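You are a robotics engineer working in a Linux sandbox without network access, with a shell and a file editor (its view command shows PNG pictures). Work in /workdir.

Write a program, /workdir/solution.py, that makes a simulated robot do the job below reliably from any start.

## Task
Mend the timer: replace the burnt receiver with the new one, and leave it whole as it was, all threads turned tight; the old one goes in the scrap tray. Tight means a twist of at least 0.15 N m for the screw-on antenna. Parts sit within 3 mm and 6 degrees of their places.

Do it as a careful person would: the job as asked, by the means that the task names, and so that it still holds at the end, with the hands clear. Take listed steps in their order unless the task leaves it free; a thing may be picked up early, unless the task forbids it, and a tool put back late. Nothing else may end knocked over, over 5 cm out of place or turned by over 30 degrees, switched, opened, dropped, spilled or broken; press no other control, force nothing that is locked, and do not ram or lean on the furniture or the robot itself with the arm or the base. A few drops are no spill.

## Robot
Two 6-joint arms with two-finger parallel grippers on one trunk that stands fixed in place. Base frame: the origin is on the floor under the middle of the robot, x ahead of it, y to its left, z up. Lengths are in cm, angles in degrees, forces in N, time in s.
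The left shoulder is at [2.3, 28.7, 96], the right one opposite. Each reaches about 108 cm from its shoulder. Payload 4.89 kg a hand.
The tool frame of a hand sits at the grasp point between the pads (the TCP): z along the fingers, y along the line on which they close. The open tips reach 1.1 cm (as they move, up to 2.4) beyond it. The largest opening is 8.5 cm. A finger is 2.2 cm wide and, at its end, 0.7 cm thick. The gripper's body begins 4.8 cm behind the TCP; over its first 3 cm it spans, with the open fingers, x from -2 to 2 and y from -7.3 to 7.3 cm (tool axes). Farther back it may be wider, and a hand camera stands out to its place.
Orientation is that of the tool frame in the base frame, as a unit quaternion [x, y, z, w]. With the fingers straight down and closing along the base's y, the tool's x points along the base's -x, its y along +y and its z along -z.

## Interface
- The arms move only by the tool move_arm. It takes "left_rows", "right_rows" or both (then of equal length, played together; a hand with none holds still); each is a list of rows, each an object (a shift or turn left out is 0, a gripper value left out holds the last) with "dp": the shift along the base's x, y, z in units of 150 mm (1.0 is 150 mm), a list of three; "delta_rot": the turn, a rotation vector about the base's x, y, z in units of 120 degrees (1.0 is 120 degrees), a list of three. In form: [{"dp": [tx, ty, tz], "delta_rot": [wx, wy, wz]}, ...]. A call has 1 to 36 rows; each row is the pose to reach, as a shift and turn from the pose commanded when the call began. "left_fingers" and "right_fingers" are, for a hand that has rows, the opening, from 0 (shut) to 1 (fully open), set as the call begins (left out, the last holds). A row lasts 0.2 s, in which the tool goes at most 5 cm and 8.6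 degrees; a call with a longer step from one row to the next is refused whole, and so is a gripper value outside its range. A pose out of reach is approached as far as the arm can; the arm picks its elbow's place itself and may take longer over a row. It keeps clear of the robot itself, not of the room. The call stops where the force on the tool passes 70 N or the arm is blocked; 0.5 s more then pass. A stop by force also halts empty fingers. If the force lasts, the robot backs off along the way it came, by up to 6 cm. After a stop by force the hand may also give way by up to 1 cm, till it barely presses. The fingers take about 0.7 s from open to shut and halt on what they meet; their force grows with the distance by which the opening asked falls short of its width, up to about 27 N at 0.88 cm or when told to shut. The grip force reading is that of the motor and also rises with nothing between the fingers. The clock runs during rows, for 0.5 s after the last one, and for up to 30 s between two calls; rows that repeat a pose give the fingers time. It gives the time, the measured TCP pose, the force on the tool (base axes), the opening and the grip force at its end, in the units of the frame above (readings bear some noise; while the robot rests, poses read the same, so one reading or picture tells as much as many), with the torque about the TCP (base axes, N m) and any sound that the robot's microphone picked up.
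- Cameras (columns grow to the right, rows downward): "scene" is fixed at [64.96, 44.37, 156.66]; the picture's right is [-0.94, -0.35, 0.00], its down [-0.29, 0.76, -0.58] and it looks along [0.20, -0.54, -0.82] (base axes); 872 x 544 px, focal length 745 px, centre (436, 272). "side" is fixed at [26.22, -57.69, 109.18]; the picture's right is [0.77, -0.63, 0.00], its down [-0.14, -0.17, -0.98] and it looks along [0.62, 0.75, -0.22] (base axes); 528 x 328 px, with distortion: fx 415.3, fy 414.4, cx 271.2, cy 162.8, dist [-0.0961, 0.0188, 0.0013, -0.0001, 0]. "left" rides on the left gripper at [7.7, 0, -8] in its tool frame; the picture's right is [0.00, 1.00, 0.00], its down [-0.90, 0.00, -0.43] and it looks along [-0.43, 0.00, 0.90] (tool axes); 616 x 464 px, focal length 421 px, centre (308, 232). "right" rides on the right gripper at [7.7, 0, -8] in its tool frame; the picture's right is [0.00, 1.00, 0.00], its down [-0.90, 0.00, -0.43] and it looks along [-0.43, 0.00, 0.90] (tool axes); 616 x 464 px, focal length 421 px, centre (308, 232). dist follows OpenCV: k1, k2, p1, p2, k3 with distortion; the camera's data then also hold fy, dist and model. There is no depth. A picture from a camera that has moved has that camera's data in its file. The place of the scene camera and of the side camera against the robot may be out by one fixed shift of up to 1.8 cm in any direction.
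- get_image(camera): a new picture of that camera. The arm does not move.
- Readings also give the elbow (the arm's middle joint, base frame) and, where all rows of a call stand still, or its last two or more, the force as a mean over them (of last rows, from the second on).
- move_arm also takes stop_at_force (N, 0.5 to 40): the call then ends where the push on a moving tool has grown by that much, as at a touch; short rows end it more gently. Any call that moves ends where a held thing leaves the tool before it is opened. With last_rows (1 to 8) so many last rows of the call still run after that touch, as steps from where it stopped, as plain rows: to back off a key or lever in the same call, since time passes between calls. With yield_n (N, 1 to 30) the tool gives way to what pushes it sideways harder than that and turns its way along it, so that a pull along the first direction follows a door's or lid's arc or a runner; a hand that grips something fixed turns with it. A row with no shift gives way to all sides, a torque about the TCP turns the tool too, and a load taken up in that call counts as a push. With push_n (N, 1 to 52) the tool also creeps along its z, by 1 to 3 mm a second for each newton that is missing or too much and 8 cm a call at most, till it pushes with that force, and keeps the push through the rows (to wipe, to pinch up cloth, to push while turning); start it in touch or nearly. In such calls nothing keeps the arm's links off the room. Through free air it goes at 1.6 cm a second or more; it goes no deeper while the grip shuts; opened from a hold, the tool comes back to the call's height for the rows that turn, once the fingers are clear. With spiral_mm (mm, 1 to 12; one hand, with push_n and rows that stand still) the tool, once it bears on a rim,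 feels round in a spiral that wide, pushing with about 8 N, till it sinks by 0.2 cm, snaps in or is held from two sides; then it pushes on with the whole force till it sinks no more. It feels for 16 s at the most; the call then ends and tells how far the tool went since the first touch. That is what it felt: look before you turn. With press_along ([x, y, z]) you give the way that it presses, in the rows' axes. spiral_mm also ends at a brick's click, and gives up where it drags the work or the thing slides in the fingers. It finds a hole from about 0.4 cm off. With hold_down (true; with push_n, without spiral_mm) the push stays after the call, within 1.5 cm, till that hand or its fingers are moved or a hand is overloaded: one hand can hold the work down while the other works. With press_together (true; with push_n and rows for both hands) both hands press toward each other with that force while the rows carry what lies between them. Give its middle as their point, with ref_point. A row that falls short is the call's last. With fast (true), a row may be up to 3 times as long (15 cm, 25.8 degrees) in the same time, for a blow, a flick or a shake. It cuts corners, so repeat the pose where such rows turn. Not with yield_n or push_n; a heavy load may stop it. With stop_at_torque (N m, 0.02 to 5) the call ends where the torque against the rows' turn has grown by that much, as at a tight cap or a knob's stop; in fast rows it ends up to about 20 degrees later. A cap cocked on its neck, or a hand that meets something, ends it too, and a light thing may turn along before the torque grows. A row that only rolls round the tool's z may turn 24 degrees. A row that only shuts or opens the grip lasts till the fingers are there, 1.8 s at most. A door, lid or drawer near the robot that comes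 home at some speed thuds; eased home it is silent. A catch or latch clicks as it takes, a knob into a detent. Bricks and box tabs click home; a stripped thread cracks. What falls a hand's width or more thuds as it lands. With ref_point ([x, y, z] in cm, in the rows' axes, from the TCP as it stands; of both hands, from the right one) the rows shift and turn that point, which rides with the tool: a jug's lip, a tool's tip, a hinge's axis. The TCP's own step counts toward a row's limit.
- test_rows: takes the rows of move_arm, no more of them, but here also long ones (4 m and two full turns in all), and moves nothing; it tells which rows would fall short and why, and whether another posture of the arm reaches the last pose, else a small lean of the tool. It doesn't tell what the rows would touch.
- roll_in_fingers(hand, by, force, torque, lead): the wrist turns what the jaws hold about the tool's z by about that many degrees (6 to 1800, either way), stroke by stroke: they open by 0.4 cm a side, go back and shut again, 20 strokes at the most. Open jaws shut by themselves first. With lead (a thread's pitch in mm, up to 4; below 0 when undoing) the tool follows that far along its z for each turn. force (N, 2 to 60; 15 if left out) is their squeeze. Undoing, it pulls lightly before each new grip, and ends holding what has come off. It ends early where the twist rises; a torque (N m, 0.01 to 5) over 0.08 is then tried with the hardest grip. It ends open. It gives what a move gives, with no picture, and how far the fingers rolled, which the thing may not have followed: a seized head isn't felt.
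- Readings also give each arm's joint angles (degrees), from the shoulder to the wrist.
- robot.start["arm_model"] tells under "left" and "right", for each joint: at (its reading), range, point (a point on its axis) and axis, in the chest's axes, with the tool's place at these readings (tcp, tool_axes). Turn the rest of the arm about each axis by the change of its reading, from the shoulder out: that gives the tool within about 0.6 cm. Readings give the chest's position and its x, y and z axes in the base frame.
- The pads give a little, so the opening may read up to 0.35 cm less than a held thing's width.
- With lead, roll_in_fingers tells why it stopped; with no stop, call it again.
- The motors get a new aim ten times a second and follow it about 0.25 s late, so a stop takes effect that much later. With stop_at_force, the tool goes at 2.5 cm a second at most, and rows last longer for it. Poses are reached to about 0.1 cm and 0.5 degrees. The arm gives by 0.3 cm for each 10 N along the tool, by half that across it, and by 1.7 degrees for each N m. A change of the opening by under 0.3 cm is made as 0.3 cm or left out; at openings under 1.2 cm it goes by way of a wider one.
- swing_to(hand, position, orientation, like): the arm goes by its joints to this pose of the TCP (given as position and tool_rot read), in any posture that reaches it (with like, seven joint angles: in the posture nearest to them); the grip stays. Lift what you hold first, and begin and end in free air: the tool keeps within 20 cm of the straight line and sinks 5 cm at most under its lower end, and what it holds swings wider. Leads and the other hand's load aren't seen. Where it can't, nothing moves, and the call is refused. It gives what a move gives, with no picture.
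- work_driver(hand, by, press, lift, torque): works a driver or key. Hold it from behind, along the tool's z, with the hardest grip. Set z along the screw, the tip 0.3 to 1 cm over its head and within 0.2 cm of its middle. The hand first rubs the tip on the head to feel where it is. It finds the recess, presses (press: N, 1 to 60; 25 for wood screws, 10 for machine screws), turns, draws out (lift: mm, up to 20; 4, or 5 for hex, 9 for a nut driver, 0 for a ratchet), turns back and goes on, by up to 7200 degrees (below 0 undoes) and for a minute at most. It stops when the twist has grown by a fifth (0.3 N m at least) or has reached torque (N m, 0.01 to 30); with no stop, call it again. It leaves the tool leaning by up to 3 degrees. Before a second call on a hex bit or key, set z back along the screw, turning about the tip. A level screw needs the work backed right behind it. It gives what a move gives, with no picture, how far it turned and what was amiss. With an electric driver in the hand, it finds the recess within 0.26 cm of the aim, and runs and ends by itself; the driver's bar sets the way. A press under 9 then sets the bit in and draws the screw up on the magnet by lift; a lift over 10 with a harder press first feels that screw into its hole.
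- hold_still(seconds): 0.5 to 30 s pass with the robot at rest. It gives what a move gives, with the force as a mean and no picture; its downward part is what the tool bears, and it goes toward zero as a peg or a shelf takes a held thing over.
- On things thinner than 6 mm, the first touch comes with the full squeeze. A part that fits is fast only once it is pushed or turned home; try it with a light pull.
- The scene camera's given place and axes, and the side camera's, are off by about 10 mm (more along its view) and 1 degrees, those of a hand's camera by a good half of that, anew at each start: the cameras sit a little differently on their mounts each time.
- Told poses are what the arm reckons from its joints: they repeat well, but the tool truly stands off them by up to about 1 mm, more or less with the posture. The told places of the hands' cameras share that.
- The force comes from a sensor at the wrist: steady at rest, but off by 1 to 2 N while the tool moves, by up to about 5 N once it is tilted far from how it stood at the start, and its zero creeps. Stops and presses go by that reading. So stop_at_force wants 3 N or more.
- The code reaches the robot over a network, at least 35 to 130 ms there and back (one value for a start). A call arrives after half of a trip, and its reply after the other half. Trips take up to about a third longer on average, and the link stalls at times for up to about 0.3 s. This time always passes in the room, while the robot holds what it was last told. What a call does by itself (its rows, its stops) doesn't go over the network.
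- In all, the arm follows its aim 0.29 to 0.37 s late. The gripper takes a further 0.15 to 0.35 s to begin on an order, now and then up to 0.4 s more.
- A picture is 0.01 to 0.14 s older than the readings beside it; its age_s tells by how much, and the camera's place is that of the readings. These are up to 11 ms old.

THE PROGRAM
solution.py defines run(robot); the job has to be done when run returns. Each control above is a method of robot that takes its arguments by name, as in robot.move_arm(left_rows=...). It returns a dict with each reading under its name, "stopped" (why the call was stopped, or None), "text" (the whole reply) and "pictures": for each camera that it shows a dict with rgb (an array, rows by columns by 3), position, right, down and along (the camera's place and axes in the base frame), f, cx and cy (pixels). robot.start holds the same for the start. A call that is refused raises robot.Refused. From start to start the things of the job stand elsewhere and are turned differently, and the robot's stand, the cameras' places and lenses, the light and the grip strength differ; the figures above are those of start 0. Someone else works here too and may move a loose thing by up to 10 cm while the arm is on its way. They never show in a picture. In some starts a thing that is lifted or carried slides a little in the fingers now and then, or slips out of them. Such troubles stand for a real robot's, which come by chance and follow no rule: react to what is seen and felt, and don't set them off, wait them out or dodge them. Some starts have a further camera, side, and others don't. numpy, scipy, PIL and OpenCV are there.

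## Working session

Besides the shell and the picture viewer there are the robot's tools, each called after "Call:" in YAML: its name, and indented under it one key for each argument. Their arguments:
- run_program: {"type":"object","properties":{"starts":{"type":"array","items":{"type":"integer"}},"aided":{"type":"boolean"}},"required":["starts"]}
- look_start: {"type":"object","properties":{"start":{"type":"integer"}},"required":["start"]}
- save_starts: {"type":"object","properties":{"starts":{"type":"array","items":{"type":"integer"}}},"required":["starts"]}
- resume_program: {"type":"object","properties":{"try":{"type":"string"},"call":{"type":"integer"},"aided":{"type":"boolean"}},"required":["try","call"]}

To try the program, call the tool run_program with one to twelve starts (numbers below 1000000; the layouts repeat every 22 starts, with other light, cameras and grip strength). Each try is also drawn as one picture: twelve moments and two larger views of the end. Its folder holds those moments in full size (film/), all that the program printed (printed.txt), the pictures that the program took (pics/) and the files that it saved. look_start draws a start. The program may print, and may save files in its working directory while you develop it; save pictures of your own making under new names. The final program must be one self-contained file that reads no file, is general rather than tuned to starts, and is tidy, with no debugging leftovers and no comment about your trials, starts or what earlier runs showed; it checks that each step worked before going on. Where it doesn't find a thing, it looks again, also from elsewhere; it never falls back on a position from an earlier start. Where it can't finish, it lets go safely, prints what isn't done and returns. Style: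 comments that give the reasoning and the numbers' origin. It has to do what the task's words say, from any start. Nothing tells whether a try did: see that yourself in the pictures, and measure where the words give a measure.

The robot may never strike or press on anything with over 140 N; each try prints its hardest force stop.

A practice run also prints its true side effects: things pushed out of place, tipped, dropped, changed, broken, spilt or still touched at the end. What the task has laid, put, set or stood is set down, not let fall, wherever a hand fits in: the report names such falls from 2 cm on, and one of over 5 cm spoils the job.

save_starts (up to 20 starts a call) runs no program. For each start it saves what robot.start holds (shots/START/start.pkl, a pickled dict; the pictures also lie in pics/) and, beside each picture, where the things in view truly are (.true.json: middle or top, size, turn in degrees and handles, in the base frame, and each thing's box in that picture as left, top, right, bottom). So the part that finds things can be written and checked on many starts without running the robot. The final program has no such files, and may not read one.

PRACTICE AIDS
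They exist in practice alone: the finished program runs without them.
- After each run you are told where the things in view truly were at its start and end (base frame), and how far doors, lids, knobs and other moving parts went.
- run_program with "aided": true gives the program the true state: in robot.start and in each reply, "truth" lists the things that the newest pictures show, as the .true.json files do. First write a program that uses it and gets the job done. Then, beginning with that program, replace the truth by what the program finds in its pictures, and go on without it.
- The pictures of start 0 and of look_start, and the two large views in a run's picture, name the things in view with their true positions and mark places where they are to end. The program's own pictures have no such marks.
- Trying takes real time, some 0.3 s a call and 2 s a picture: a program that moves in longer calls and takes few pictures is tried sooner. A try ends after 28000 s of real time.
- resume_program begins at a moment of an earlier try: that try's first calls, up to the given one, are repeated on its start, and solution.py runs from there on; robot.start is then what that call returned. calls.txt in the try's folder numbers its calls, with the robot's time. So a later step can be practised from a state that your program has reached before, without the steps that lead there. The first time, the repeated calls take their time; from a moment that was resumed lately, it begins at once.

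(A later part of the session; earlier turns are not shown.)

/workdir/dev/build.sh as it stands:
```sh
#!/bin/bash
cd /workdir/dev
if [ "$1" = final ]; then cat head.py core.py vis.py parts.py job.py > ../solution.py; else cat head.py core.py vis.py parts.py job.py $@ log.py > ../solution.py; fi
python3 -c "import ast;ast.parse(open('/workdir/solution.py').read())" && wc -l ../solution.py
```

```bash
cd /workdir/dev && cat head.py parts.py
```

```text
"""Mend the timer: swap its burnt receiver for the new one, scrap the old one and put the timer together again.

The antenna screws onto a stud that comes up through the cover, and so holds the cover down. Hence the order:
antenna off, cover off, burnt receiver into the tray, new receiver into its socket, cover on, antenna tight.

The cameras' places are told to about 1 cm, while the parts fit with about 0.1 cm of play. So the fixed cameras
only give a first guess. Each hand's camera is calibrated on the cover, and every part is measured by fitting a
model of its edges to close pictures: before it is taken, while it is held and after it is let go. Every move
that may touch has a force stop. A step whose check fails, or whose part was moved or has slipped, is begun anew
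from wherever the parts then are.

Lengths are in cm, angles in degrees and forces in N. A pose is a 4 x 4 frame, by default in the base frame.
"""


# ---------------------------------------------------------------- the parts
# The sizes are those of the parts themselves, as measured in close pictures; none tells where a part stands.
# Each part's frame sits in the middle of its underside, z up.
def cover_shape(marks):
    """x across, y along; its marks are seven vents at either end of the top, and the opening underneath."""
    shape = Shape().box((-2.8, -7.9, 0), (2.8, 7.9, 5.2), ORANGE, gap=0.6, trim=0.3, crease=False)
    square = np.array([(-1, -1, 0), (1, -1, 0), (1, 1, 0), (-1, 1, 0)])
    if marks:
        for y in np.outer([-1, 1], 3.4 + 0.6 * np.arange(7)).ravel():
            shape.patch(square * [1.6, 0.085, 0] + [0, y, 5.2], UP, -ORANGE, 0.8)
        shape.patch(square * [2.56, 7.66, 0], -UP, ANY, 0.6)
    return shape.done()


def card_shape(can, board):
    """x along the slot, y through the card: the metal can, the circuit board and its tongue."""
    return (Shape().box((-1.29, -0.39, 1.3), (1.29, 0.39, 3.8), can, gap=0.12, trim=0.06)
            .box((-1.49, -0.075, 0.8), (1.49, 0.075, 3.75), board, gap=0.12, trim=0.02, crease=False)
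            .box((-1.1, -0.075, 0), (1.1, 0.075, 0.8), ANY, gap=0.12, trim=0.02, crease=False, skip=[(2, 1)]).done())


def sockets_shape():
    """The four beige sockets, in the timer's frame (x to the back, y along it, z = 0 on the table)."""
    shape = Shape()
    for y in SLOTS:
        shape.box((-1.58, y - 0.47, 2.1), (1.58, y + 0.47, 2.9), unit([1, 1, 0]), gap=0.15, trim=0.05)
    shape.solids.append((np.array([-2.6, -7.7, 0]), np.array([2.6, 7.7, 2.0])))     # the board they stand on
    return shape.done()


def tray_shape():
    """It is rounded underneath, so its outline begins a little above the table. Only its walls hide anything."""
    shape = Shape().box((-3.98, -4.81, 0.34), (3.98, 4.81, 2.32), RED, gap=0.4, trim=0.8, crease=False)
    (low, high), shape.solids = shape.solids[0], []
    for inward in np.eye(3)[:2] * (high - low - 0.4):
        shape.solids += [(low, high - inward), (low + inward, high)]
    return shape.done()


SLOTS = (-5.8, -2.6, 2.6, 5.8)      # the sockets' places along the timer, from the stud in its middle
# Heights over the table: the seated parts' undersides, the stud's tip, the card in its holder, the tray's floor.
SEAT_COVER, SEAT_CARD, SEAT_ANTENNA, STUD_TOP, HOLDER_CARD, TRAY_FLOOR = 1.4, 2.2, 6.6, 7.4, 0.8, 0.4
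COVER_BOX, COVER = cover_shape(False), cover_shape(True)
CARD, BURNT = card_shape(ANY, GREEN), card_shape(DARK, DARK)
SOCKETS, TRAY = sockets_shape(), tray_shape()
HOLDER = Shape().box((-2.79, -2.79, 0.14), (2.79, 2.79, 0.51), DARK, gap=0.3, trim=0.3, crease=False).done()
# The antenna's black body on its narrower brass foot.
ANTENNA = (Shape().lathe([(1.39, 0.92), (1.39, 2.0), (1.31, 3.53), (1.02, 4.1)], DARK)
           .lathe([(1.1, 0.02), (1.1, 0.9)], BRASS).done())
LEVEL = np.eye(3)


def nearer(view, pose, by):
    return frame(unit(view.camera[:3, 3] - pose[:3, 3]) * by) @ pose


def spot_cover(view):
    """Places where a picture shows the upright cover, best first; its size tells how far away it is.

    The leaflet's drawings of it are half its size, so they come out far below any table, under 45 cm.
    """
    found = []
    for pixel, area in blobs(hued(view, 8, 40) & view.open_sight())[:6]:
        distance = view.f * np.sqrt(110 / area)          # it shows about 110 cm2 from any side
        if distance > 190:                               # no camera is that far from anything within reach
            break
        middle = apply(view.camera, np.r_[(pixel - view.centre) / view.f, 1] * distance)
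        tries = [slide(COVER_BOX, view, nearer(view, frame(middle - UP * 2.6, turn(UP, yaw)), by * distance), 3, 5)
                 for yaw in range(0, 180, 10) for by in (-0.16, -0.08, 0, 0.08, 0.16, 0.28)]
        for pose in best_of(tries, 3):
            pose, share = fit(COVER_BOX, [view], pose, [4, 4, 4, 0, 0, 6], (8, 6, 4, 3, 2))
            if share > 0.5 and pose[2, 3] > 45:
                found.append((share, pose))
    return best_of(found, 6)


def sight_cover(view, guess, reach=3.5):
    """(share, pose) of the cover in one picture. Its outline is fitted first; the vents repeat every 0.6 cm
    and could hold the fit one step off, so it is also tried that far to either side."""
    pose, = best_of(slide(COVER_BOX, view, nearer(view, guess, by), reach, 6) for by in np.linspace(-1, 1, 7) * reach)
    pose, _ = fit(COVER_BOX, [view], pose, [0.5, 0.5, 1, 2, 2, 4], (14, 10, 7, 5, 3))
    return likeliest(fit(COVER, [view], pose @ frame([0, y, 0]), [0.5, 0.5, 1, 4, 4, 4], (3, 3, 2, 2, 2))[::-1]
                     for y in (0, -0.6, 0.6))


def which_way_up(views, pose, others):
    """The cover's outline is much the same whichever face is up; its marks tell."""
    tries = []
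    for roll in (0, 90, 180, 270):
        rolled = pose @ COVER.about_middle(turn([0, 1, 0], roll))
        rolled, _ = fit(COVER_BOX, views, rolled, [0.3, 0.3, 0.3, 3, 3, 3], others=others)
        rolled, share = fit(COVER, views, rolled, [0.1, 0.1, 0.1, 1, 1, 1], (3, 2, 2), others)
        # Each edge that should show counts for or against, so a face that is turned away earns nothing.
        tries.append(((share - 0.6) * sum(len(outline(COVER, rolled, view, others)[0]) for view in views), rolled))
    return best_of(tries)[0]


def calibrate(arm, sightings, seat):
    """Find where the hand's camera truly sits, and where the seated cover is for this arm.

    Each sighting is a view and the cover's pose in it. The cover is level and stays put, so only the right
    mount makes all of them agree. Returns the seat and the misfit (cm).
    """
    sightings = [(view.hand, np.linalg.inv(view.camera) @ seen) for view, seen in sightings]

    def poses(x):
        return arm.told_mount @ step_of(x[:6]), seat @ step_of(np.r_[x[6:9], 0, 0, x[9]])

    def misfits(x):
        mount, cover = poses(x)
        rows = [x[:3] / 0.8, x[3:6] / 0.6]               # the told mount is good to 0.8 cm and 0.6 degrees
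        for hand, seen in sightings:
            # From 22 cm the top is sighted to 0.04 cm and 0.25 degrees, from farther off much worse.
            off = np.linalg.inv(cover @ frame(UP * 5.2)) @ hand @ mount @ seen @ frame(UP * 5.2)
            weight = min(1, 26 / np.linalg.norm(apply(seen, UP * 5.2))) ** 4
            rows += [off[:3, 3] / 0.04 * weight, rotvec(off[:3, :3]) / 0.25 * weight]
        return np.concatenate(rows)

    solution = least_squares(misfits, np.zeros(10))
    arm.mount, cover = poses(solution.x)
    return cover, 0.04 * np.abs(solution.fun[6:].reshape(-1, 6)[:, :3]).max()


class Thing:
    """A loose thing: how it looks, how it is handled, and where it was last seen.

    mask picks out its colour, of which a picture shows `area` cm2; blur is how finely it is seen (px), and
    it looks the same after a turn by `period` degrees. Where it is, at least the share `least` of its edges shows.
    It can be set down in its stances, and is lifted straight by `rise` cm with at most `pull` N.
    """

    def __init__(self, name, shape, mask, area, blur, period, stances=(), grips=(), rise=0.0, pull=0.0, least=0.55):
        self.name, self.shape, self.mask, self.area, self.blur, self.period = name, shape, mask, area, blur, period
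        self.stances, self.grips, self.rise, self.pull = [shape.resting(R) for R in stances], grips, rise, pull
        self.least, self.pose, self.known = least, None, False

    middle = property(lambda self: apply(self.pose, self.shape.middle))
    points = property(lambda self: apply(self.pose, self.shape.at))

    def patches(self, view, height, clouds=()):
        """Where patches of its colour and size are, if they lie at this height; the clouds are other things."""
        found = blobs(self.mask(view) & view.open_sight(clouds))[:25]
        spots = [(view.hit(pixel, height), count) for pixel, count in found]
        return [spot for spot, count in spots if self.area[0] < count * view.pixel_area(spot) < self.area[1]]

    def standing_at(self, view, spot, floor):
        """(share, pose) if it stands upright on the floor near this spot."""
        tries = [slide(self.shape, view, frame([*spot[:2], floor], turn(UP, yaw)), 2.2, self.blur, LEVEL[:2])
                 for yaw in range(0, self.period, 10)]
        return likeliest(fit(self.shape, [view], pose, [0.5, 0.5, 0, 0, 0, 8], (self.blur + 2, 4, 3, 2, 2))[::-1]
                         for pose in best_of(tries, 4))

    def lying_at(self, views, spot, floor, others, clouds):
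        """(share, pose) however it lies near this spot, from several pictures."""
        shape, size = self.shape, self.shape.high[1]
        valid = [view.open_sight(clouds) for view in views]
        masks = [(self.mask(view) & ok).astype(np.float32) for view, ok in zip(views, valid)]
        # It is about where all the pictures show most of its colour.
        points = corners([spot[0] - 4, spot[1] - 4, floor + 0.4], [spot[0] + 4, spot[1] + 4, floor + 10], 21)
        points = points[~sunk(points, others)]
        votes = sum(np.log(0.003 + sample(cv2.GaussianBlur(mask, (0, 0), 10 + 4 * size), view.project(points)))
                    for view, mask in zip(views, masks))
        point = points[np.argmax(votes - 0.02 * np.linalg.norm(points - spot, axis=1))]
        poses = [frame(point, turn(UP, yaw) @ turn([0, 1, 0], tilt) @ turn(UP, spin)) @ frame(-shape.middle)
                 for tilt in range(0, 181, 15) for spin in range(0, self.period, 15)
                 for yaw in np.linspace(0, 360, 1 + int(23.9 * np.sin(np.radians(tilt))), endpoint=False)]
        # First every turn within 2.4 cm of there; then the best ones again, close by and turned a little each way.
        rounds = (2.4, self.blur + 2, 0, 100), (0.6, self.blur, 6, 25), (0.4, self.blur, 3, 10)
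        for reach, blur, nudge, count in rounds:
            edges = [Edges(view, blur, ok) for view, ok in zip(views, valid)]
            moves = corners([-reach] * 3, [reach] * 3, 11 if nudge else 25)
            shifts = [view.project(point + moves) - view.project(point) for view in views]
            nudges = [np.eye(4)] + [shape.about_middle(turn(axis, nudge)) for axis in np.r_[LEVEL, -LEVEL] if nudge]

            def placed(pose):
                score = sum(e.scores(shape, pose, shift, others if nudge else ()) for e, shift in zip(edges, shifts))
                score[moves[:, 2] + apply(pose, shape.at)[:, 2].min() < floor - 0.6] = 0
                return score.max(), frame(moves[score.argmax()]) @ pose

            poses = best_of((likeliest(placed(pose @ by) for by in nudges) for pose in poses), count)
        tries = []
        for pose in poses:
            pose, share = fit(shape, views, pose, [0.5, 0.5, 0.5, 10, 10, 10], (self.blur + 3, 4, 3, 2, 2), others)
            # The two receivers have one shape, so the colour has to be there too.
            body = apply(pose, shape.at)
            seen = max(mask[view.covered([body])].sum() * view.pixel_area(point) for view, mask in zip(views, masks))
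            tries.append((share * (seen > self.area[0] and sunk(body, others).mean() < 0.1), pose))
        return likeliest(tries)


class TableMap:
    """Which parts of the table top round the timer were seen to be bare, in cells of 0.25 cm."""

    def __init__(self, timer, views):
        self.timer, self.grid = timer, np.arange(-40, 40, 0.25)
        cells = np.stack(np.meshgrid(self.grid, self.grid, [0.0], indexing="ij"), -1)[:, :, 0]
        # A strip before the timer, twice as long as tray and holder together, is mostly bare; from there the even
        # surface is followed until an edge ends it: a thing, the leaflet or the table's rim.
        seed = (np.abs(cells[..., 0] + 5) < 1) & (np.abs(cells[..., 1]) < 15)
        self.bare = np.zeros(seed.shape, bool)
        for view in views + views:
            uv = view.project(apply(timer, cells))
            shown = sample(np.pad(view.open_sight()[3:-3, 3:-3], 3).astype(np.uint8) * 255, uv) > 250
            colour = np.log(cv2.GaussianBlur(sample(view.smooth, uv), (0, 0), 0.8) + 10)
            # In logarithms, so that the light doesn't matter: colours alike to 35 %, and under 2.5 % change a cell.
            grey = np.ptp(colour, axis=2) < 0.35
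            even = np.hypot(*np.gradient(colour, axis=(0, 1))).max(2) < 0.025
            regions, _ = ndimage.label(shown & grey & even)
            overlap = np.bincount(regions[seed | self.bare], minlength=regions.max() + 1)
            overlap[0] = 0
            self.bare |= overlap[regions] > max(60, overlap.max() / 4)
        # Specks and scratches under about 1 cm across are no obstacles.
        holes, _ = ndimage.label(~self.bare)
        self.bare |= np.bincount(holes.ravel())[holes] < 40
        self.clear = ndimage.distance_transform_edt(self.bare) * 0.25
        self.leaflet = self.find_leaflet()

    def find_leaflet(self):
        """Slope, offset and ends of the leaflet's foot: the longest straight line behind the timer at which 1 cm
        of bare table ends. It is 42 cm long, so what doesn't show of it may lie to either side."""
        ahead = lambda cells: np.roll(self.bare, -cells, 0)
        x, y = (self.grid[k] for k in np.nonzero(ahead(-4) & self.bare & ~ahead(1) & ~ahead(4)))
        lines = product(np.linspace(-0.4, 0.4, 41), np.arange(4, 30, 0.25))
        on = max((np.abs(x - slope * y - offset) < 0.3 for slope, offset in lines), key=np.sum)
        if on.sum() * 0.25 < 14:                         # the edges of other things are shorter than that
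            return 0.0, self.grid[-1], self.grid[0], self.grid[-1]
        low, high = np.percentile(y[on], [2, 98])
        return *np.polyfit(y[on], x[on], 1), min(low, high - 42) - 1.5, max(high, low + 42) + 1.5

    def into_leaflet(self, points):
        """How far points lie behind the leaflet's face, which leans back by nearly 30 degrees."""
        x, y, z = np.moveaxis(apply(np.linalg.inv(self.timer), points), -1, 0)
        slope, offset, low, high = self.leaflet
        return np.min([x - slope * y - offset - 0.5 * z, y - low, high - y], 0)

    def room(self, points):
        """How far each point is from anything but bare table."""
        index = np.round((apply(np.linalg.inv(self.timer), points)[..., :2] - self.grid[0]) / 0.25).astype(int)
        index = np.clip(index, 0, len(self.grid) - 1)
        return self.clear[index[..., 0], index[..., 1]]


# ---------------------------------------------------------------- grips
# pose: the tool in the thing's frame; width: what the shut fingers should read; cost: how much it is disliked.
Grip = namedtuple("Grip", "pose opening width cost")


def grip_at(point, R, back, opening, width, cost):
    """A grip whose TCP lies `back` cm short of the point."""
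    return Grip(frame(np.array(point) - R[:, 2] * back, R), opening, width, cost)


def grips_round(point, across, start, angles, past, opening, width, cost):
    """Grips that close along `across` and come in along `start` turned about it, till the tips are `past` cm
    beyond the point; each with the camera on either side."""
    ways = [(unit(across) * side, turn(across, angle) @ unit(start)) for angle in angles for side in (1, -1)]
    return [grip_at(point, np.c_[np.cross(y, z), y, z], tip_depth(width) - past, opening, width, cost) for y, z in ways]


def shallow(grip):
    """The same for a card that lies flat: the pads end 0.15 cm short of its lower face."""
    x, _, z = grip.pose[1, :3]
    return grip._replace(pose=frame([0, -np.sign(z) * (1.1 * abs(x) - 0.25), 0]) @ grip.pose)


# The first grips of each part are the everyday ones. The dearer ones are for a part that has fallen.
X, Y = LEVEL[:2]
ALL_ROUND = np.arange(0, 360, 22.5)
# Across the cover's middle; leaning the other way would bring the camera too near its top. Held aslant by a corner,
# it can be stood on its end, and from there laid down the right way up.
COVER_GRIPS = [grip_at([0, 0, 4.1], tool(yaw, tilt), 0, 8.0, 5.6, -tilt / 2)
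               for yaw in (90, -90) for tilt in (0, -10, -20, -30)]
COVER_CORNERS = [grip for across, side, width in ((X, UP * 1.1, 5.6), (UP, X * 1.3, 5.2))
                 for end in (Y, -Y) for face in (side, -side)
                 for grip in grips_round(COVER.middle + end * 6.4 + face, across, -end - unit(face), (-12, 0, 12), 0.5,
                                         width + 1.6, width, 25)]
# By the card's faces, with the tips just past the can's middle. Opened wider than 1.45 cm, or leaning less than
# 22 degrees, a finger's shoulder would meet the stud beside the inner slots. Else by its edges or its ends.
CARD_GRIPS = ([grip_at([0, 0, 2.6], tool(yaw, tilt), 1.95, 1.45, 0.8, (tilt - 22) / 2)
               for yaw in (0, 180) for tilt in (22, 28, 35, 45)]
              + grips_round([0, 0, 2.6], Y, -UP, ALL_ROUND, 0.45, 1.45, 0.8, 18)
              + grips_round([0, 0, 2.3], X, -UP, ALL_ROUND, 0.7, 4.0, 2.95, 22)
              + [shallow(grip) for face in (Y, -Y) for grip in
                 grips_round([0, 0, 2.9], X, face, range(-60, 61, 15), 0, 4.0, 2.95, 26)
                 + grips_round([0, 0, 1.7], X, face, range(-60, 61, 15), 0, 4.0, 2.95, 26)
                 + grips_round([0, 0, 1.9], UP, face, range(-45, 46, 15), 0, 4.8, 3.8, 35)])
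# Down the antenna's axis, the tips 0.35 cm over its foot. Else with the tips past its axis, or by its ends.
ANTENNA_GRIPS = [grip_at([0, 0, 2.7], tool(yaw), 0, 4.6, 2.75, 0) for yaw in range(0, 360, 45)]
ANTENNA_GRIP = ANTENNA_GRIPS[0]
ANTENNA_LOOSE = 4.2                 # an opening at which the fingers turn freely round it, 0.7 cm off either side
ANTENNA_ASLANT = ([grip_at([0, 0, 2.1], tool(yaw, tilt), 1.9, 4.0, 2.75, 22) for yaw in range(0, 360, 30)
                   for tilt in (35, 45, 55, 90, 135, 180, -35, -45, -55, -90, -135)]
                  + grips_round([0, 0, 2.05], UP, X, ALL_ROUND, 0.5, 5.2, 4.1, 35))


def things():
    """Antenna, cover, burnt and new receiver, the new one's holder and the scrap tray."""
    over_x, over_y = turn(X, 90), turn(Y, 90)
    # A card can lie on a face or stand on an edge or its top. It rises by twice its tongue's length, and a push fit
    # holds with up to 30 N.
    card = dict(blur=3, period=180, stances=(over_x, over_x.T, over_y, over_y.T, over_x @ over_x), grips=CARD_GRIPS,
                rise=1.6, pull=30, least=0.4)
    # The cover has to rise till it is clear of the stud, the antenna by the 0.8 cm that the stud stands in it.
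    return (Thing("antenna", ANTENNA, blackish, (2.5, 30), 4, 1, (LEVEL, over_y.T),
                  ANTENNA_GRIPS + ANTENNA_ASLANT, 1.2, 8),
            Thing("cover", COVER_BOX, lambda view: hued(view, 8, 40), (25, 260), 7, 180, (LEVEL, over_x, over_x.T),
                  COVER_GRIPS + COVER_CORNERS, STUD_TOP - SEAT_COVER + 0.8, 15),
            Thing("burnt receiver", BURNT, lambda view: blackish(view) | hued(view, 38, 70), (1, 30), **card),
            Thing("new receiver", CARD, lambda view: hued(view, 90, 175, 0.3), (0.08, 6), **card),
            Thing("holder", HOLDER, blackish, (10, 60), 4, 90),
            Thing("scrap tray", TRAY, lambda view: hued(view, -30, 8), (25, 180), 6, 180))
```

```bash
cd /workdir/dev && cat core.py; cat resume.py; cat log.py
```

```text
from collections import namedtuple
from contextlib import suppress
from itertools import product

import cv2
import numpy as np
from scipy import ndimage
from scipy.optimize import least_squares
from scipy.spatial import cKDTree
from scipy.spatial.transform import Rotation

UP = np.array([0.0, 0.0, 1.0])
DOWN = np.diag([-1.0, 1.0, -1.0])   # fingers down, camera on the robot's side
WIDE_OPEN = 8.5                     # the fingers' largest opening


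class Failed(Exception):
    """A step can't be finished; the text says why."""


class Astray(Exception):
    """A thing is not where it was thought to be: it was moved, or it slipped out of the fingers."""


def unit(v):
    return np.asarray(v, float) / np.linalg.norm(v)


def turn(axis, degrees):
    return Rotation.from_rotvec(unit(axis) * degrees, degrees=True).as_matrix()


def rotvec(R):
    return Rotation.from_matrix(R).as_rotvec(degrees=True)


def heading(v):
    return np.degrees(np.arctan2(v[1], v[0]))


def wrap(angle, period=360.0):
    return (angle + period / 2) % period - period / 2


def tool(yaw, tilt=0.0, roll=0.0):
    """Fingers down; yaw is where the camera looks, tilt leans the wrist to the camera's side."""
    return turn(UP, yaw) @ turn([0, 1, 0], -tilt) @ turn([1, 0, 0], roll) @ DOWN


def corners(low, high, n=2):
    """A box's corners, or with n > 2 a lattice that fills it."""
    return np.stack(np.meshgrid(*np.linspace(low, high, n).T), -1).reshape(-1, 3)


def frame(p, R=np.eye(3)):
    M = np.eye(4)
    M[:3, :3], M[:3, 3] = R, p
    return M


def step_of(x):
    """Shift (cm) and rotation vector (degrees) as a frame."""
    return frame(x[:3], Rotation.from_rotvec(x[3:], degrees=True).as_matrix())


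def apply(M, points):
    return np.asarray(points) @ M[:3, :3].T + M[:3, 3]


def raised(pose, by):
    return frame(UP * by) @ pose


# ---------------------------------------------------------------- the arms
class Arm:
    """One arm: its reach, its straight moves and its fingers."""

    def __init__(self, robot, name, readings):
        self.robot, self.name, self.readings = robot, name, readings
        # The links' lengths, from the joints in the arm's model. Shoulder, elbow and first wrist joint are parallel.
        model = robot.start["arm_model"][name]
        chest, axes = np.array(robot.start["chest position"]), np.array(robot.start["chest axes"])
        pt = chest + np.array(model["point"]) @ axes
        across = np.array(model["axis"][1]) @ axes
        flat = lambda v: np.linalg.norm(v - across * (v @ across))
        tcp = chest + np.array(model["tcp"]) @ axes
        self.base = pt[0]
        self.upper, self.fore = flat(pt[3] - pt[1]), flat(pt[4] - pt[3])
        self.hand = (tcp - pt[5]) @ (np.array(model["tool_axes"][2]) @ axes)
        wrist = tcp - self.hand * (np.array(model["tool_axes"][2]) @ axes)
        self.link = np.linalg.norm(wrist - pt[5])
        self.offset = (wrist - self.base) @ across
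        # Rows count from the commanded pose, which differs from the measured one by what the arm gives.
        self.aim_p, self.aim_R = self.p, self.R
        picture = robot.start["pictures"][name]
        self.mount = self.told_mount = np.linalg.inv(self.pose) @ camera_frame(picture)
        self.gains = white_balance(picture["rgb"])       # later pictures may be filled by the orange cover
        # Each arm stands off its told pose by its own 0.1 cm, so each measures the timer's frame for itself.
        self.timer = None
        # The thing in the fingers, the grip it was taken with, its pose in the tool frame and its width.
        self.held = self.grip = self.hold = None
        self.held_width = 0.0

    def read(self, key):
        return np.array(self.readings[f"{self.name}_{key}"], float)

    p = property(lambda self: self.read("position"))
    R = property(lambda self: Rotation.from_quat(self.read("tool_rot")).as_matrix())
    pose = property(lambda self: frame(self.p, self.R))
    aim = property(lambda self: frame(self.aim_p, self.aim_R))
    width = property(lambda self: float(self.read("gripper_width")))

    @property
    def purchase(self):
        """How far the held thing could slide before it leaves the pads; no grip here is deeper than 3 cm."""
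        return np.clip(tip_depth(self.held_width) - apply(self.hold, self.held.shape.at)[:, 2].min(), 0.5, 3.0)

    def picture(self):
        reply = self.robot.get_image(camera=self.name)
        return View(reply["pictures"][self.name], self)

    def _wrist(self, p, z):
        """Axis of the last joint but one, and the three wrist joints' places from the hand inward."""
        w = p - self.hand * z
        out = w - self.base
        pan = np.radians(heading(out)) - np.arcsin(np.clip(self.offset / np.hypot(*out[:2]), -1, 1))
        across = np.array([-np.sin(pan), np.cos(pan), 0.0])
        axis = unit(np.cross(z, across))
        return axis, np.array([w, w - self.link * axis, w - self.link * axis - self.offset * across])

    def wrist_joints(self, pose):
        return self._wrist(pose[:3, 3], pose[:3, 2])[1]

    def slack(self, pose):
        """By how many cm the arm could stretch farther at this pose."""
        return self.upper + self.fore - np.linalg.norm(self.wrist_joints(pose)[2] - self.base)

    def leaned(self, pose, about=None, slack=0.6):
        """The pose with the wrist leaning toward the shoulder just enough to be in reach (known to 0.6 cm)."""
        about = pose[:3, 3] if about is None else about
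        axis = np.cross(-UP, about - self.base)
        for angle in range(46):
            tried = frame(about, turn(axis, angle)) @ frame(-about) @ pose
            if self.slack(tried) > slack:
                break
        return tried

    def twist(self, p, R):
        """The last joint's angle at this pose, counted anticlockwise as seen from the wrist."""
        axis = self._wrist(p, R[:, 2])[0]
        return np.degrees(np.arctan2(np.cross(axis, R[:, 0]) @ R[:, 2], -axis @ R[:, 0]))

    def twisted(self, p, z, twist):
        """The orientation with the fingers along z and the last joint at this angle."""
        x = turn(-z, twist) @ -self._wrist(p, z)[0]
        return np.c_[x, np.cross(z, x), z]

    def _call(self, rows, end, **options):
        """One move_arm call that is meant to end at `end`. True if it ran through; a lost load is raised."""
        reply = self.robot.move_arm(**{f"{self.name}_rows": rows}, **options)
        self.readings.update(reply)
        # After a stop or a row that fell short, the robot commands the pose where the tool stands.
        # The arm's give explains no more than 0.8 cm, for that takes 27 N; a push goes where it has to.
        if "push_n" in options:
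            end = self.p, self.R
        through = not reply["stopped"] and np.linalg.norm(self.p - end[0]) < 0.8
        self.aim_p, self.aim_R = end if through else (self.p, self.R)
        if self.held:
            if "left the tool" in (reply["stopped"] or "") or self.width < self.held_width / 2:
                thing, self.held = self.held, None
                thing.pose, thing.known = self.pose @ self.hold, False
                self.fingers(self.grip.opening)          # or they would shut on whatever comes between them
                raise Astray(f"the {thing.name} slipped out")
            self.held.pose = self.pose @ self.hold
        return through

    def play(self, poses, opening=None, **options):
        """Run through the poses (p, R), a row each. True if the arm got to the last."""
        if opening is not None:
            options[f"{self.name}_fingers"] = float(np.clip(opening / WIDE_OPEN, 0, 1))
        while poses:                        # a call takes 36 rows, in units of 15 cm and 120 degrees
            rows, last, spun = [], self.aim_R, 0.0
            for p, R in poses[:36]:
                # A row's turn is a rotation vector from the call's start, which flips at 180 degrees.
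                spun += np.linalg.norm(rotvec(R @ last.T))
                if spun > 175:
                    break
                last = R
                rows.append({"dp": ((p - self.aim_p) / 15).tolist(),
                             "delta_rot": (rotvec(R @ self.aim_R.T) / 120).tolist()})
            if not self._call(rows, poses[len(rows) - 1], **options):
                return False
            poses = poses[len(rows):]
        return True

    def way(self, p0, R0, p1, R1, step):
        """Rows along a straight line, each under the 8.6 degrees allowed. A small turn is made the shortest way;
        in a large one the last joint turns evenly between its two angles, so that it never runs out."""
        t0, t1 = self.twist(p0, R0), self.twist(p1, R1)
        z0, z1 = R0[:, 2], R1[:, 2]
        lean = np.degrees(np.arccos(np.clip(z0 @ z1, -1, 1)))
        whole = rotvec(R1 @ R0.T)
        n = int(max(1, np.ceil(np.linalg.norm(p1 - p0) / step)))
        if np.linalg.norm(whole) < 60 and abs(t1 - t0) < 120:
            n = int(max(n, np.ceil(np.linalg.norm(whole) / 7.5)))
            return [(p0 + (p1 - p0) * s, Rotation.from_rotvec(whole * s, degrees=True).as_matrix() @ R0)
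                    for s in np.arange(1, n + 1) / n]
        n = int(max(n, np.ceil((abs(t1 - t0) + lean) / 7.5)))
        while True:
            poses = [(p, self.twisted(p, unit(z), t))
                     for p, z, t in zip(*(np.linspace(a, b, n + 1) for a, b in ((p0, p1), (z0, z1), (t0, t1))))]
            if max(np.linalg.norm(rotvec(b[1] @ a[1].T)) for a, b in zip(poses, poses[1:])) < 8.3:
                return poses[1:]
            n += 2

    def go(self, *stations, step=3.0, rest=1, **options):
        """Straight lines through the stations, `step` cm a row, and `rest` still rows to settle."""
        poses, p, R = [], self.aim_p, self.aim_R
        for station in stations:
            poses += self.way(p, R, station[:3, 3], station[:3, :3], step)
            p, R = poses[-1]
        return self.play(poses + poses[-1:] * rest, **options)

    def shift(self, by, **options):
        return self.go(frame(self.aim_p + by, self.aim_R), **options)

    def steer(self, pose, **options):
        """Go to a pose nearby, making up for how far the arm now stands off its aim."""
        return self.go(frame(pose[:3, 3] + self.aim_p - self.p, pose[:3, :3] @ self.R.T @ self.aim_R), **options)

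    def roll(self, degrees, step=22, by=np.zeros(3), **options):
        """Turn the upright hand about its own axis, anticlockwise from above, while it shifts a little."""
        # A row may turn up to 24 degrees only if it all but stays in place.
        n = int(np.clip(np.ceil(max(abs(degrees) / step, np.linalg.norm(by) / 0.05)), 1, 36))
        rows = [{"dp": (by * s / 15).tolist(), "delta_rot": [0, 0, degrees * s / 120]}
                for s in (k / n for k in range(1, n + 1))]
        return self._call(rows, (self.aim_p + by, turn(UP, degrees) @ self.aim_R), **options)

    def press(self, force, spiral):
        """Push straight down, feeling round by `spiral` mm for the hole if the held part bears on its rim."""
        if self.play([(self.aim_p, self.aim_R)] * 3, push_n=force, spiral_mm=spiral, press_along=[0, 0, -1]):
            # A search that has run its full time leaves the arm straining; a stop by touch ends that.
            self.shift(UP * -0.8, step=0.1, rest=0, stop_at_force=3)

    def fingers(self, opening):
        """A single still row lasts until the fingers have arrived."""
        self.play([(self.aim_p, self.aim_R)], opening=opening)
        return self.width

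    def let_go(self, opening):
        self.held = None
        self.fingers(opening)
# usage: resume.py RUN SNAP [extra files] -> dev solution.py that goes on from that snapshot; prints the call number
import sys,pickle,base64,zlib,subprocess
S=pickle.load(open(f'/workdir/runs/{sys.argv[1]}/snap.pkl','rb'))[int(sys.argv[2])]
open('/tmp/_res.py','w').write(f"\nimport pickle,base64,zlib\n_RESUME=pickle.loads(zlib.decompress(base64.b64decode({base64.b64encode(zlib.compress(pickle.dumps(S)))!r})))\n")
subprocess.run(['/workdir/dev/build.sh','/tmp/_res.py']+sys.argv[3:]); print(S['step'],'call',S['call'])


# ---- dev only
import pickle as _pk, traceback as _tb, time as _tm, base64 as _b64, zlib as _zl
np.set_printoptions(precision=2, suppress=True, linewidth=200)
_L=[]; _REC=[]; _TR={'truth':[]}; _J={}; _TAG=['']; _N=[0]; _SNAP=[]
_RESUME=globals().get('_RESUME'); _HOOK=globals().get('_HOOK')
def _log(*a):
    _L.append(' '.join(str(x) for x in a))
_HALF={'timer cover':2.6,'receiver':1.9,'burnt receiver':1.9,'screw-on antenna':2.05,'card holder':.75,'scrap tray':1.2}
_NAME={'antenna':'screw-on antenna','cover':'timer cover','burnt receiver':'burnt receiver','new receiver':'receiver','holder':'card holder','scrap tray':'scrap tray'}
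def _err(thing):
    if thing is None or thing.pose is None: return ''
    n=_NAME[thing.name]; c=apply(thing.pose,UP*_HALF[n]); ts=[t for t in _TR['truth'] if t['name']==n and 'centre' in t]
    s=f"{thing.name} at {c} yaw {heading(thing.pose[:3,0]):.1f} tilt {np.degrees(np.arccos(np.clip(thing.pose[2,2],-1,1))):.1f}"
    if not ts: return s
    t=min(ts,key=lambda t:np.linalg.norm(c-t['centre']))
    return s+f" ERR {c-t['centre']} dyaw {wrap(heading(thing.pose[:3,0])-t['yaw']-90,90):.1f} truetilt {t['tilt']}"
_oc=Arm._call
def _call(A,rows,end,**o):
    try: return _oc(A,rows,end,**o)
    finally:
        _N[0]+=1; r=A.readings; oo={k[-12:]:(round(v,2) if not isinstance(v,list) else '') for k,v in o.items()}
        _log(f"    {A.name[0]} #{_N[0]} t{r['time']} n{len(rows)} {oo or ''} p{A.p} e{A.p-end[0]} F{A.read('mean force' if A.name+'_mean force' in r else 'force').round(1)} Mz{A.read('moment')[2]} w{A.width}",(r['stopped'] or '')[:110],r.get('heard','') or '')
Arm._call=_call
def _picture(A):
    r=A.robot.get_image(camera=A.name); v=View(r['pictures'][A.name],A); _TR['truth']=r.get('truth',[]); _N[0]+=1
    p=dict(r['pictures'][A.name]); p['rgb']=cv2.imencode('.png',p['rgb'])[1]; J=_J['job']
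    _REC.append(dict(tag=_TAG[0],hand=A.name,cam=A.name,pic=p,p=A.p,R=A.R,w=A.width,truth=_TR['truth'],time=A.readings['time'],mount=A.mount,timer=A.timer,
        held=A.held and A.held.name,hold=A.hold,poses={t.name:(t.pose,t.known) for t in J.things},slot=J.slot))
    _log(f"   pic {len(_REC)-1}"); return v
Arm.picture=_picture
_SH=[]
_of=fit
def fit(*a,**k):
    r=_of(*a,**k); _SH.append(r[1]); return r
def _state(J):
    return dict(timer=J.timer,slot=J.slot,map=J.map and {k:(v.astype(np.float16) if k=='clear' else v) for k,v in J.map.__dict__.items()},able=[a.name for a in J.able],things={t.name:(t.pose,t.known) for t in J.things},
        arms={a.name:dict(mount=a.mount,timer=a.timer,held=a.held and a.held.name,hold=a.hold,grip=a.grip and tuple(a.grip),held_width=a.held_width,aim_p=a.aim_p,aim_R=a.aim_R) for a in J.arms})
def _restore(J,S):
    J.timer,J.slot=S['timer'],S['slot']; J.map=TableMap.__new__(TableMap); J.map.__dict__.update(S['map']); J.map.clear=J.map.clear.astype(float); J.able=[a for a in J.arms if a.name in S['able']]
    for t in J.things: t.pose,t.known=S['things'][t.name]
    for a in J.arms:
        a.__dict__.update(S['arms'][a.name]); a.held=next((t for t in J.things if t.name==a.held),None); a.grip=a.grip and a.held and min(a.held.grips,key=lambda g:np.abs(g.pose-a.grip[0]).sum())
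_STEPS='find_timer antenna_off cover_off spot_burnt burnt_out new_in cover_on antenna_on'.split()
def _wrap(name,after=None,top=False):
    f=getattr(Job,name,None)
    if f is None: return
    def g(J,*a,**k):
        _J['job']=J; n=len(_SH); t0=_tm.process_time()
        if name in _STEPS:
            if _RESUME and not _SNAP and _STEPS.index(name)<_STEPS.index(_RESUME['step']): return
            _SNAP.append(dict(step=name,call=_N[0],state=_state(J),start=_J['start']))
        if top: _TAG[0]=name; _log('STEP',name,[x.name for x in a if hasattr(x,'name')],f'snap {len(_SNAP)-1} call {_N[0]}')
        try: r=f(J,*a,**k)
        except (Astray,Failed) as e:
            if not hasattr(e,'told'): e.told=1; _log('  !!',name,type(e).__name__,e,'share %.2f'%max(_SH[n:],default=0))
            raise
        if after and (x:=after(J,r,*a)) is not None: _log('  ',name,x,'share %.2f'%max(_SH[n:],default=0),'%.1fs'%(_tm.process_time()-t0))
        return r
    setattr(Job,name,g)
def _timer(T): return f"{T[:3,3]} {heading(T[:3,0]):.2f}" if T is not None else None
_DONE={'new_in':'card','cover_on':'cover','antenna_on':'antenna'}
for _n in _STEPS+['find','leave']: _wrap(_n,(lambda J,r,*a:_err(a[0])) if _n=='find' else (lambda J,r,*a,_n=_n:'RESULT '+_err(getattr(J,_DONE[_n]))) if _n in _DONE else None,top=True)
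_wrap('survey',lambda J,r,A,*a:f"{A.name} {len(r)} timer {_timer(A.timer)} mount {(np.linalg.inv(A.told_mount)@A.mount)[:3,3]}")
_wrap('track',lambda J,r,A,t,*a:_err(t))
_wrap('measure_hold',lambda J,r,A,*a:f"hold {apply(A.hold,A.held.shape.middle)} "+_err(A.held))
_wrap('measure_board',lambda J,r,A,*a:_timer(A.timer))
_wrap('take',lambda J,r,A,t,g:f"{A.name} hold {apply(A.hold,A.held.shape.middle)} grip {rotvec(g.pose[:3,:3]@DOWN).round(0)} {g.opening}")
_wrap('inspect',lambda J,r,t,spot,*a:f"{t.name} spot {spot} -> share {r[0]:.2f} at {apply(r[1],t.shape.middle)} z {r[1][:3,2]}")
_wrap('put',lambda J,r,*a:'done')
_wrap('sweep',lambda J,r,t:f"{r} to {t.middle}")
_wrap('rests',lambda J,r,*a:f"{sum(np.isfinite(c) for c,_ in r)} of {len(r)}")
_init=Job.__init__
def _jinit(J,robot):
    class F: start=_RESUME['start'] if _RESUME else robot.start
    _J['start']={k:({n:{**p,'rgb':p['rgb'][::4,::4].copy()} for n,p in v.items()} if k=='pictures' else v) for k,v in F.start.items() if k!='truth'}
    _init(J,F); J.robot=robot
    for a in J.arms: a.robot=robot
    if _RESUME: _restore(J,_RESUME['state']); J.arms[0].readings.update(robot.hold_still(seconds=.5)); _N[0]=_RESUME['call']+1
Job.__init__=_jinit
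_run=run
_print=print
def print(*a): _log('PRINT',*a)
def run(robot):
    if _HOOK: _HOOK()
    try: _run(robot)
    except SystemExit: pass
    except Exception as e:
        _log(_tb.format_exc()); _print('EXC',repr(e)[:200])
    finally:
        open('log.txt','w').write('\n'.join(_L)); _pk.dump(_REC,open('rec.pkl','wb')); _pk.dump(_SNAP,open('snap.pkl','wb'))
        _print([l.strip()[3:80] for l in _L if '!!' in l][:8],[l[6:60] for l in _L if l.startswith('PRINT')][-1:])
```

```bash
cd /workdir/dev && cat h_drop.py off.py; cat /tmp/drops.py; cat ../runs/045_start126/printed.txt; tail -60 ../runs/045_start126/log.txt
```

```text
def _HOOK():
    rng=np.random.default_rng(int(abs(_tm.time()*1000))%100000)
    left=dict(_DROPS); S=dict(n=None)
    ROWS={'antenna_off':(5,12),'cover_off':(13,22),'burnt_out':(5,11),'new_in':(6,19),'cover_on':(12,22),'antenna_on':(6,18)}
    op=Arm.play
    def play(A,poses,opening=None,**o):
        t=A.held; step=_SNAP[-1]['step'] if _SNAP else ''
        if not t: S['n']=None
        if t and left.get(step,0)>0 and 'push_n' not in o:
            if S['n'] is None: S['n']=int(rng.integers(*ROWS[step])) if rng.random()<left[step] else 10**6
            if S['n']>10**5: left[step]=0
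            if S['n']<len(poses):
                k=S['n']; S['n']=None; left[step]-=1
                if k: op(A,poses[:k],**o)
                A.held=None; t.pose=A.pose@A.hold; t.known=False
                op(A,(poses[k:k+4]+poses[-1:]*2)[:4],opening=A.width+.7)
                _log('INJECT',t.name,'from',apply(np.linalg.inv(_J['job'].timer),t.middle).round(1))
                raise Astray(f'INJ {t.name}')
            S['n']-=len(poses)
        return op(A,poses,opening,**o)
    Arm.play=play
    if globals().get('_END'):
        def end(J): raise SystemExit
        setattr(Job,_END,end)
import pickle,sys,time
exec(open('/workdir/solution.py').read())
def job(run,k):
    S=pickle.load(open(f'/workdir/runs/{run}/snap.pkl','rb'))[k]
    from PIL import Image
    for n,p in S['start']['pictures'].items(): p['rgb']=np.array(Image.open(f'/workdir/runs/{run}/pics/000_{n}.png').convert('RGB'))
    class F: start=S['start']
    J=Job(F); _restore(J,S['state']); _J['job']=J
    if J.map and len(J.map.leaflet)<4: J.map.leaflet=J.map.find_leaflet()
    return J
def gs(g): return g and (rotvec(g.pose[:3,:3]@DOWN).round(0).tolist(),g.opening)
print=_print

_DROPS=dict(antenna_off=.3,cover_off=.3,burnt_out=.5,new_in=.7,cover_on=.3,antenna_on=.4)
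['put Astray the cover slipped out share 0.00', 'new_in Astray INJ new receiver share 1.00', 'cover_on Astray INJ cover share 1.00'] ['The timer is mended.']
   pic 75
   measure_hold hold [-0.    0.    0.77] antenna at [77.55  9.91 87.68] yaw 0.1 tilt 0.4 ERR [ 0.05 -0.09  0.08] dyaw -11.9 truetilt 0 share 0.51 0.1s
    l #258 t541.6 n7 {'top_at_force': 5} p[77.57  9.94 85.67] e[ 0.02 -0.01  0.01] F[-0.6  0.2  0.7] Mz0.01 w2.71  
   pic 76
   measure_hold hold [-0.01  0.    0.77] antenna at [77.58  9.94 84.89] yaw 0.1 tilt 0.3 ERR [ 0.08 -0.06 -0.01] dyaw -11.9 truetilt 0 share 0.74 0.1s
    l #260 t543.0 n3 {'top_at_force': 5} p[77.57  9.95 84.73] e[ 0.04  0.   -0.03] F[0.1 0.4 0.7] Mz0.03 w2.71  
    l #261 t546.2 n14 {'top_at_force': 8} p[77.58  9.94 83.88] e[0.07 0.01 0.57] F[-0.9  0.4  2. ] Mz0.03 w2.71 stopped in row 13 (left hand): the force on the tool changed by as much as was asked; the commanded pose now l 
    l #262 t547.8 n4 {'op_at_torque': 0.12} p[77.55  9.88 83.86] e[-0.03 -0.06 -0.02] F[ 1.6 -2.4  0.2] Mz0.04 w2.71  
    l #263 t548.9 n2  p[77.55  9.88 83.86] e[-0.03 -0.06 -0.32] F[ 3.3 -3.4 -5.4] Mz0.03 w2.71  
    l #264 t549.9 n1  p[77.55  9.88 83.86] e[-0.03 -0.06 -0.02] F[ 1.9 -2.4  0.2] Mz0.01 w2.71  
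    l #265 t551.4 n1 {'left_fingers': 0.49} p[77.47  9.97 83.86] e[-0.11  0.03 -0.02] F[ 0.  -0.9  0.5] Mz0.01 w4.19  
    l #266 t552.4 n1  p[77.47  9.97 83.85] e[-0.11  0.03 -0.03] F[-1.1 -0.3  0.6] Mz0.01 w4.19  
    l #267 t553.3 n1 {'left_fingers': 0.49} p[77.47  9.97 83.85] e[-0.11  0.03 -0.03] F[-1.  -0.1  0.6] Mz0.01 w4.19  
    l #268 t556.2 n11  p[77.5   9.91 83.32] e[-0.05 -0.02 -0.03] F[-0.3 -0.2  0.9] Mz0.02 w4.19  
    l #269 t558.3 n1 {'left_fingers': 0.0} p[77.5   9.91 83.33] e[-0.05 -0.02 -0.02] F[-0.1 -0.1  1. ] Mz0.01 w2.77  
    l #270 t563.0 n20 {'op_at_torque': 0.12} p[77.5   9.92 83.27] e[-0.05 -0.01  0.  ] F[-1.1 -0.1  4.2] Mz0.04 w2.77  
    l #271 t564.4 n1 {'left_fingers': 0.49} p[77.51  9.93 83.2 ] e[-0.04 -0.   -0.07] F[-0.6  0.3  2. ] Mz0.02 w4.19  
    l #272 t567.9 n14  p[77.5   9.93 83.31] e[-0.05 -0.   -0.04] F[-0.3  0.1  1.5] Mz0.01 w4.19  
    l #273 t570.2 n1 {'left_fingers': 0.0} p[77.51  9.93 83.33] e[-0.04 -0.   -0.02] F[-0.4  0.2  1.4] Mz0.02 w2.71  
    l #274 t575.0 n20 {'op_at_torque': 0.12} p[77.51  9.95 83.27] e[-0.04  0.02  0.  ] F[-0.7  0.1  0.9] Mz0.03 w2.71  
    l #275 t576.5 n1 {'left_fingers': 0.49} p[77.51  9.95 83.27] e[-0.04  0.02  0.  ] F[-0.3  0.1  1. ] Mz0.01 w4.19  
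    l #276 t580.1 n14  p[77.51  9.95 83.33] e[-0.04  0.02 -0.02] F[-0.8  1.2  0.3] Mz0.01 w4.19  
    l #277 t581.4 n1 {'left_fingers': 0.0} p[77.5   9.94 83.32] e[-0.05  0.01 -0.03] F[-1.   1.2  0.6] Mz0.02 w2.77  
    l #278 t586.2 n20 {'op_at_torque': 0.12} p[77.49  9.95 83.26] e[-0.06  0.02 -0.01] F[ 0.   0.2 -0.1] Mz0.03 w2.77  
    l #279 t587.5 n1 {'left_fingers': 0.49} p[77.49  9.94 83.27] e[-0.06  0.01  0.  ] F[-0.6  0.  -0.2] Mz0.01 w4.19  
    l #280 t591.1 n14  p[77.5   9.93 83.3 ] e[-0.05 -0.   -0.05] F[-1.   0.4  0.5] Mz0.03 w4.19  
    l #281 t592.6 n1 {'left_fingers': 0.0} p[77.5   9.93 83.3 ] e[-0.05 -0.   -0.05] F[-0.6  0.7  0.6] Mz0.02 w2.77  
    l #282 t597.4 n20 {'op_at_torque': 0.12} p[77.52  9.94 83.21] e[-0.03  0.01 -0.06] F[-0.5  0.5  1.1] Mz0.04 w2.77  
    l #283 t598.7 n1 {'left_fingers': 0.49} p[77.52  9.94 83.21] e[-0.03  0.01 -0.06] F[-0.5  0.7  1. ] Mz0.01 w4.19  
    l #284 t602.2 n14  p[77.51  9.93 83.34] e[-0.04 -0.   -0.01] F[0.  0.3 0.1] Mz0.01 w4.19  
    l #285 t604.3 n1 {'left_fingers': 0.0} p[77.51  9.93 83.36] e[-0.04 -0.    0.01] F[-0.5  0.5  0.1] Mz0.0 w2.71  
    l #286 t609.0 n20 {'op_at_torque': 0.12} p[77.51  9.94 83.3 ] e[-0.04  0.01  0.03] F[-0.7  0.3  0.4] Mz0.03 w2.71  
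    l #287 t610.4 n1 {'left_fingers': 0.49} p[77.5   9.93 83.3 ] e[-0.05 -0.    0.03] F[-0.1  0.6  0.1] Mz0.01 w4.19  
    l #288 t613.9 n14  p[77.51  9.93 83.3 ] e[-0.04 -0.   -0.05] F[-0.6  0.3  0. ] Mz0.02 w4.19  
    l #289 t616.0 n1 {'left_fingers': 0.0} p[77.51  9.93 83.34] e[-0.04 -0.   -0.01] F[-0.7  0.8  0.1] Mz0.01 w2.77  
    l #290 t620.7 n20 {'op_at_torque': 0.12} p[77.51  9.95 83.28] e[-0.04  0.02  0.01] F[-0.6  1.   1.2] Mz0.03 w2.77  
    l #291 t622.1 n1 {'left_fingers': 0.49} p[77.51  9.95 83.28] e[-0.04  0.02  0.01] F[-0.6  0.9  1.2] Mz0.01 w4.19  
    l #292 t625.6 n14  p[77.51  9.94 83.28] e[-0.04  0.01 -0.07] F[-0.8  0.3  0.6] Mz0.01 w4.19  
    l #293 t627.0 n1 {'left_fingers': 0.0} p[77.51  9.94 83.3 ] e[-0.04  0.01 -0.05] F[-0.7  0.6  0.8] Mz0.01 w2.77  
    l #294 t631.7 n20 {'op_at_torque': 0.12} p[77.51  9.94 83.24] e[-0.04  0.01 -0.03] F[-0.1  0.3 -0.1] Mz0.1 w2.77  
    l #295 t633.2 n1 {'left_fingers': 0.49} p[77.51  9.95 83.24] e[-0.04  0.02 -0.03] F[ 0.   0.1 -0.5] Mz0.01 w4.19  
    l #296 t636.8 n14  p[77.51  9.94 83.33] e[-0.04  0.01 -0.02] F[-0.8  0.7  0. ] Mz0.01 w4.19  
    l #297 t638.5 n1 {'left_fingers': 0.0} p[77.52  9.94 83.33] e[-0.03  0.01 -0.02] F[-1.   0.8  0.4] Mz0.02 w2.71  
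    l #298 t639.5 n20 {'op_at_torque': 0.12} p[77.52  9.94 83.33] e[-0.03  0.01  0.06] F[1.4 1.4 0.3] Mz-0.12 w2.71 stopped in row 3 (left hand): the torque grew by the amount asked; the commanded pose is now the measured one 
    l #299 t640.5 n1  p[77.52  9.93 83.33] e[ 0.   -0.01  0.  ] F[0.3 1.8 0.4] Mz0.17 w2.71  
    l #300 t641.4 n1  p[77.52  9.93 83.33] e[ 0.   -0.01  0.  ] F[-1.4  1.6  0.9] Mz0.21 w2.71  
    l #301 t642.4 n1  p[77.52  9.93 83.32] e[ 0.   -0.01 -0.01] F[-2.   1.2  2.4] Mz0.24 w2.71  
    l #302 t643.3 n1  p[77.52  9.93 83.32] e[ 0.   -0.01 -0.01] F[-0.6  0.4  0.6] Mz0.3 w2.71  
    l #303 t644.3 n1  p[77.52  9.93 83.32] e[ 0.   -0.01 -0.01] F[-2.2  0.2  1.9] Mz0.33 w2.71  
    l #304 t645.6 n1 {'left_fingers': 0.54} p[77.52  9.93 83.32] e[ 0.   -0.01 -0.01] F[-0.5  0.3  0.6] Mz0.01 w4.59  
    l #305 t647.3 n5  p[77.53  9.92 88.33] e[-0.02  0.    0.  ] F[-0.5  0.7  0.3] Mz0.01 w4.59  
    l #306 t648.3 n1  p[77.52  9.93 88.83] e[-0.03  0.01 -0.01] F[-0.1  1.6  0.6] Mz0.0 w4.59  
    l #307 t652.0 n15 {'left_fingers': 1.0} p[74.29  8.12 92.3 ] e[-0.06 -0.03  0.02] F[-0.3 -0.2  0.3] Mz-0.01 w8.48  
   pic 77
    l #309 t654.5 n8 {'left_fingers': 1.0} p[74.13 11.2  92.28] e[ 0.   -0.04 -0.  ] F[-0.1  0.1 -0.5] Mz-0.04 w8.48  
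   pic 78
   antenna_on RESULT antenna at [77.51  9.94 82.69] yaw 0.1 tilt 0.1 ERR [ 0.01 -0.06  0.09] dyaw 16.1 truetilt 0 share 0.84 0.6s
PRINT The timer is mended.
STEP leave [] snap 11 call 310
    l #311 t657.9 n13  p[ 35.98  41.87 100.06] e[-0.03 -0.12 -0.04] F[ 0.2 -0.1  0.9] Mz0.01 w8.48  
```

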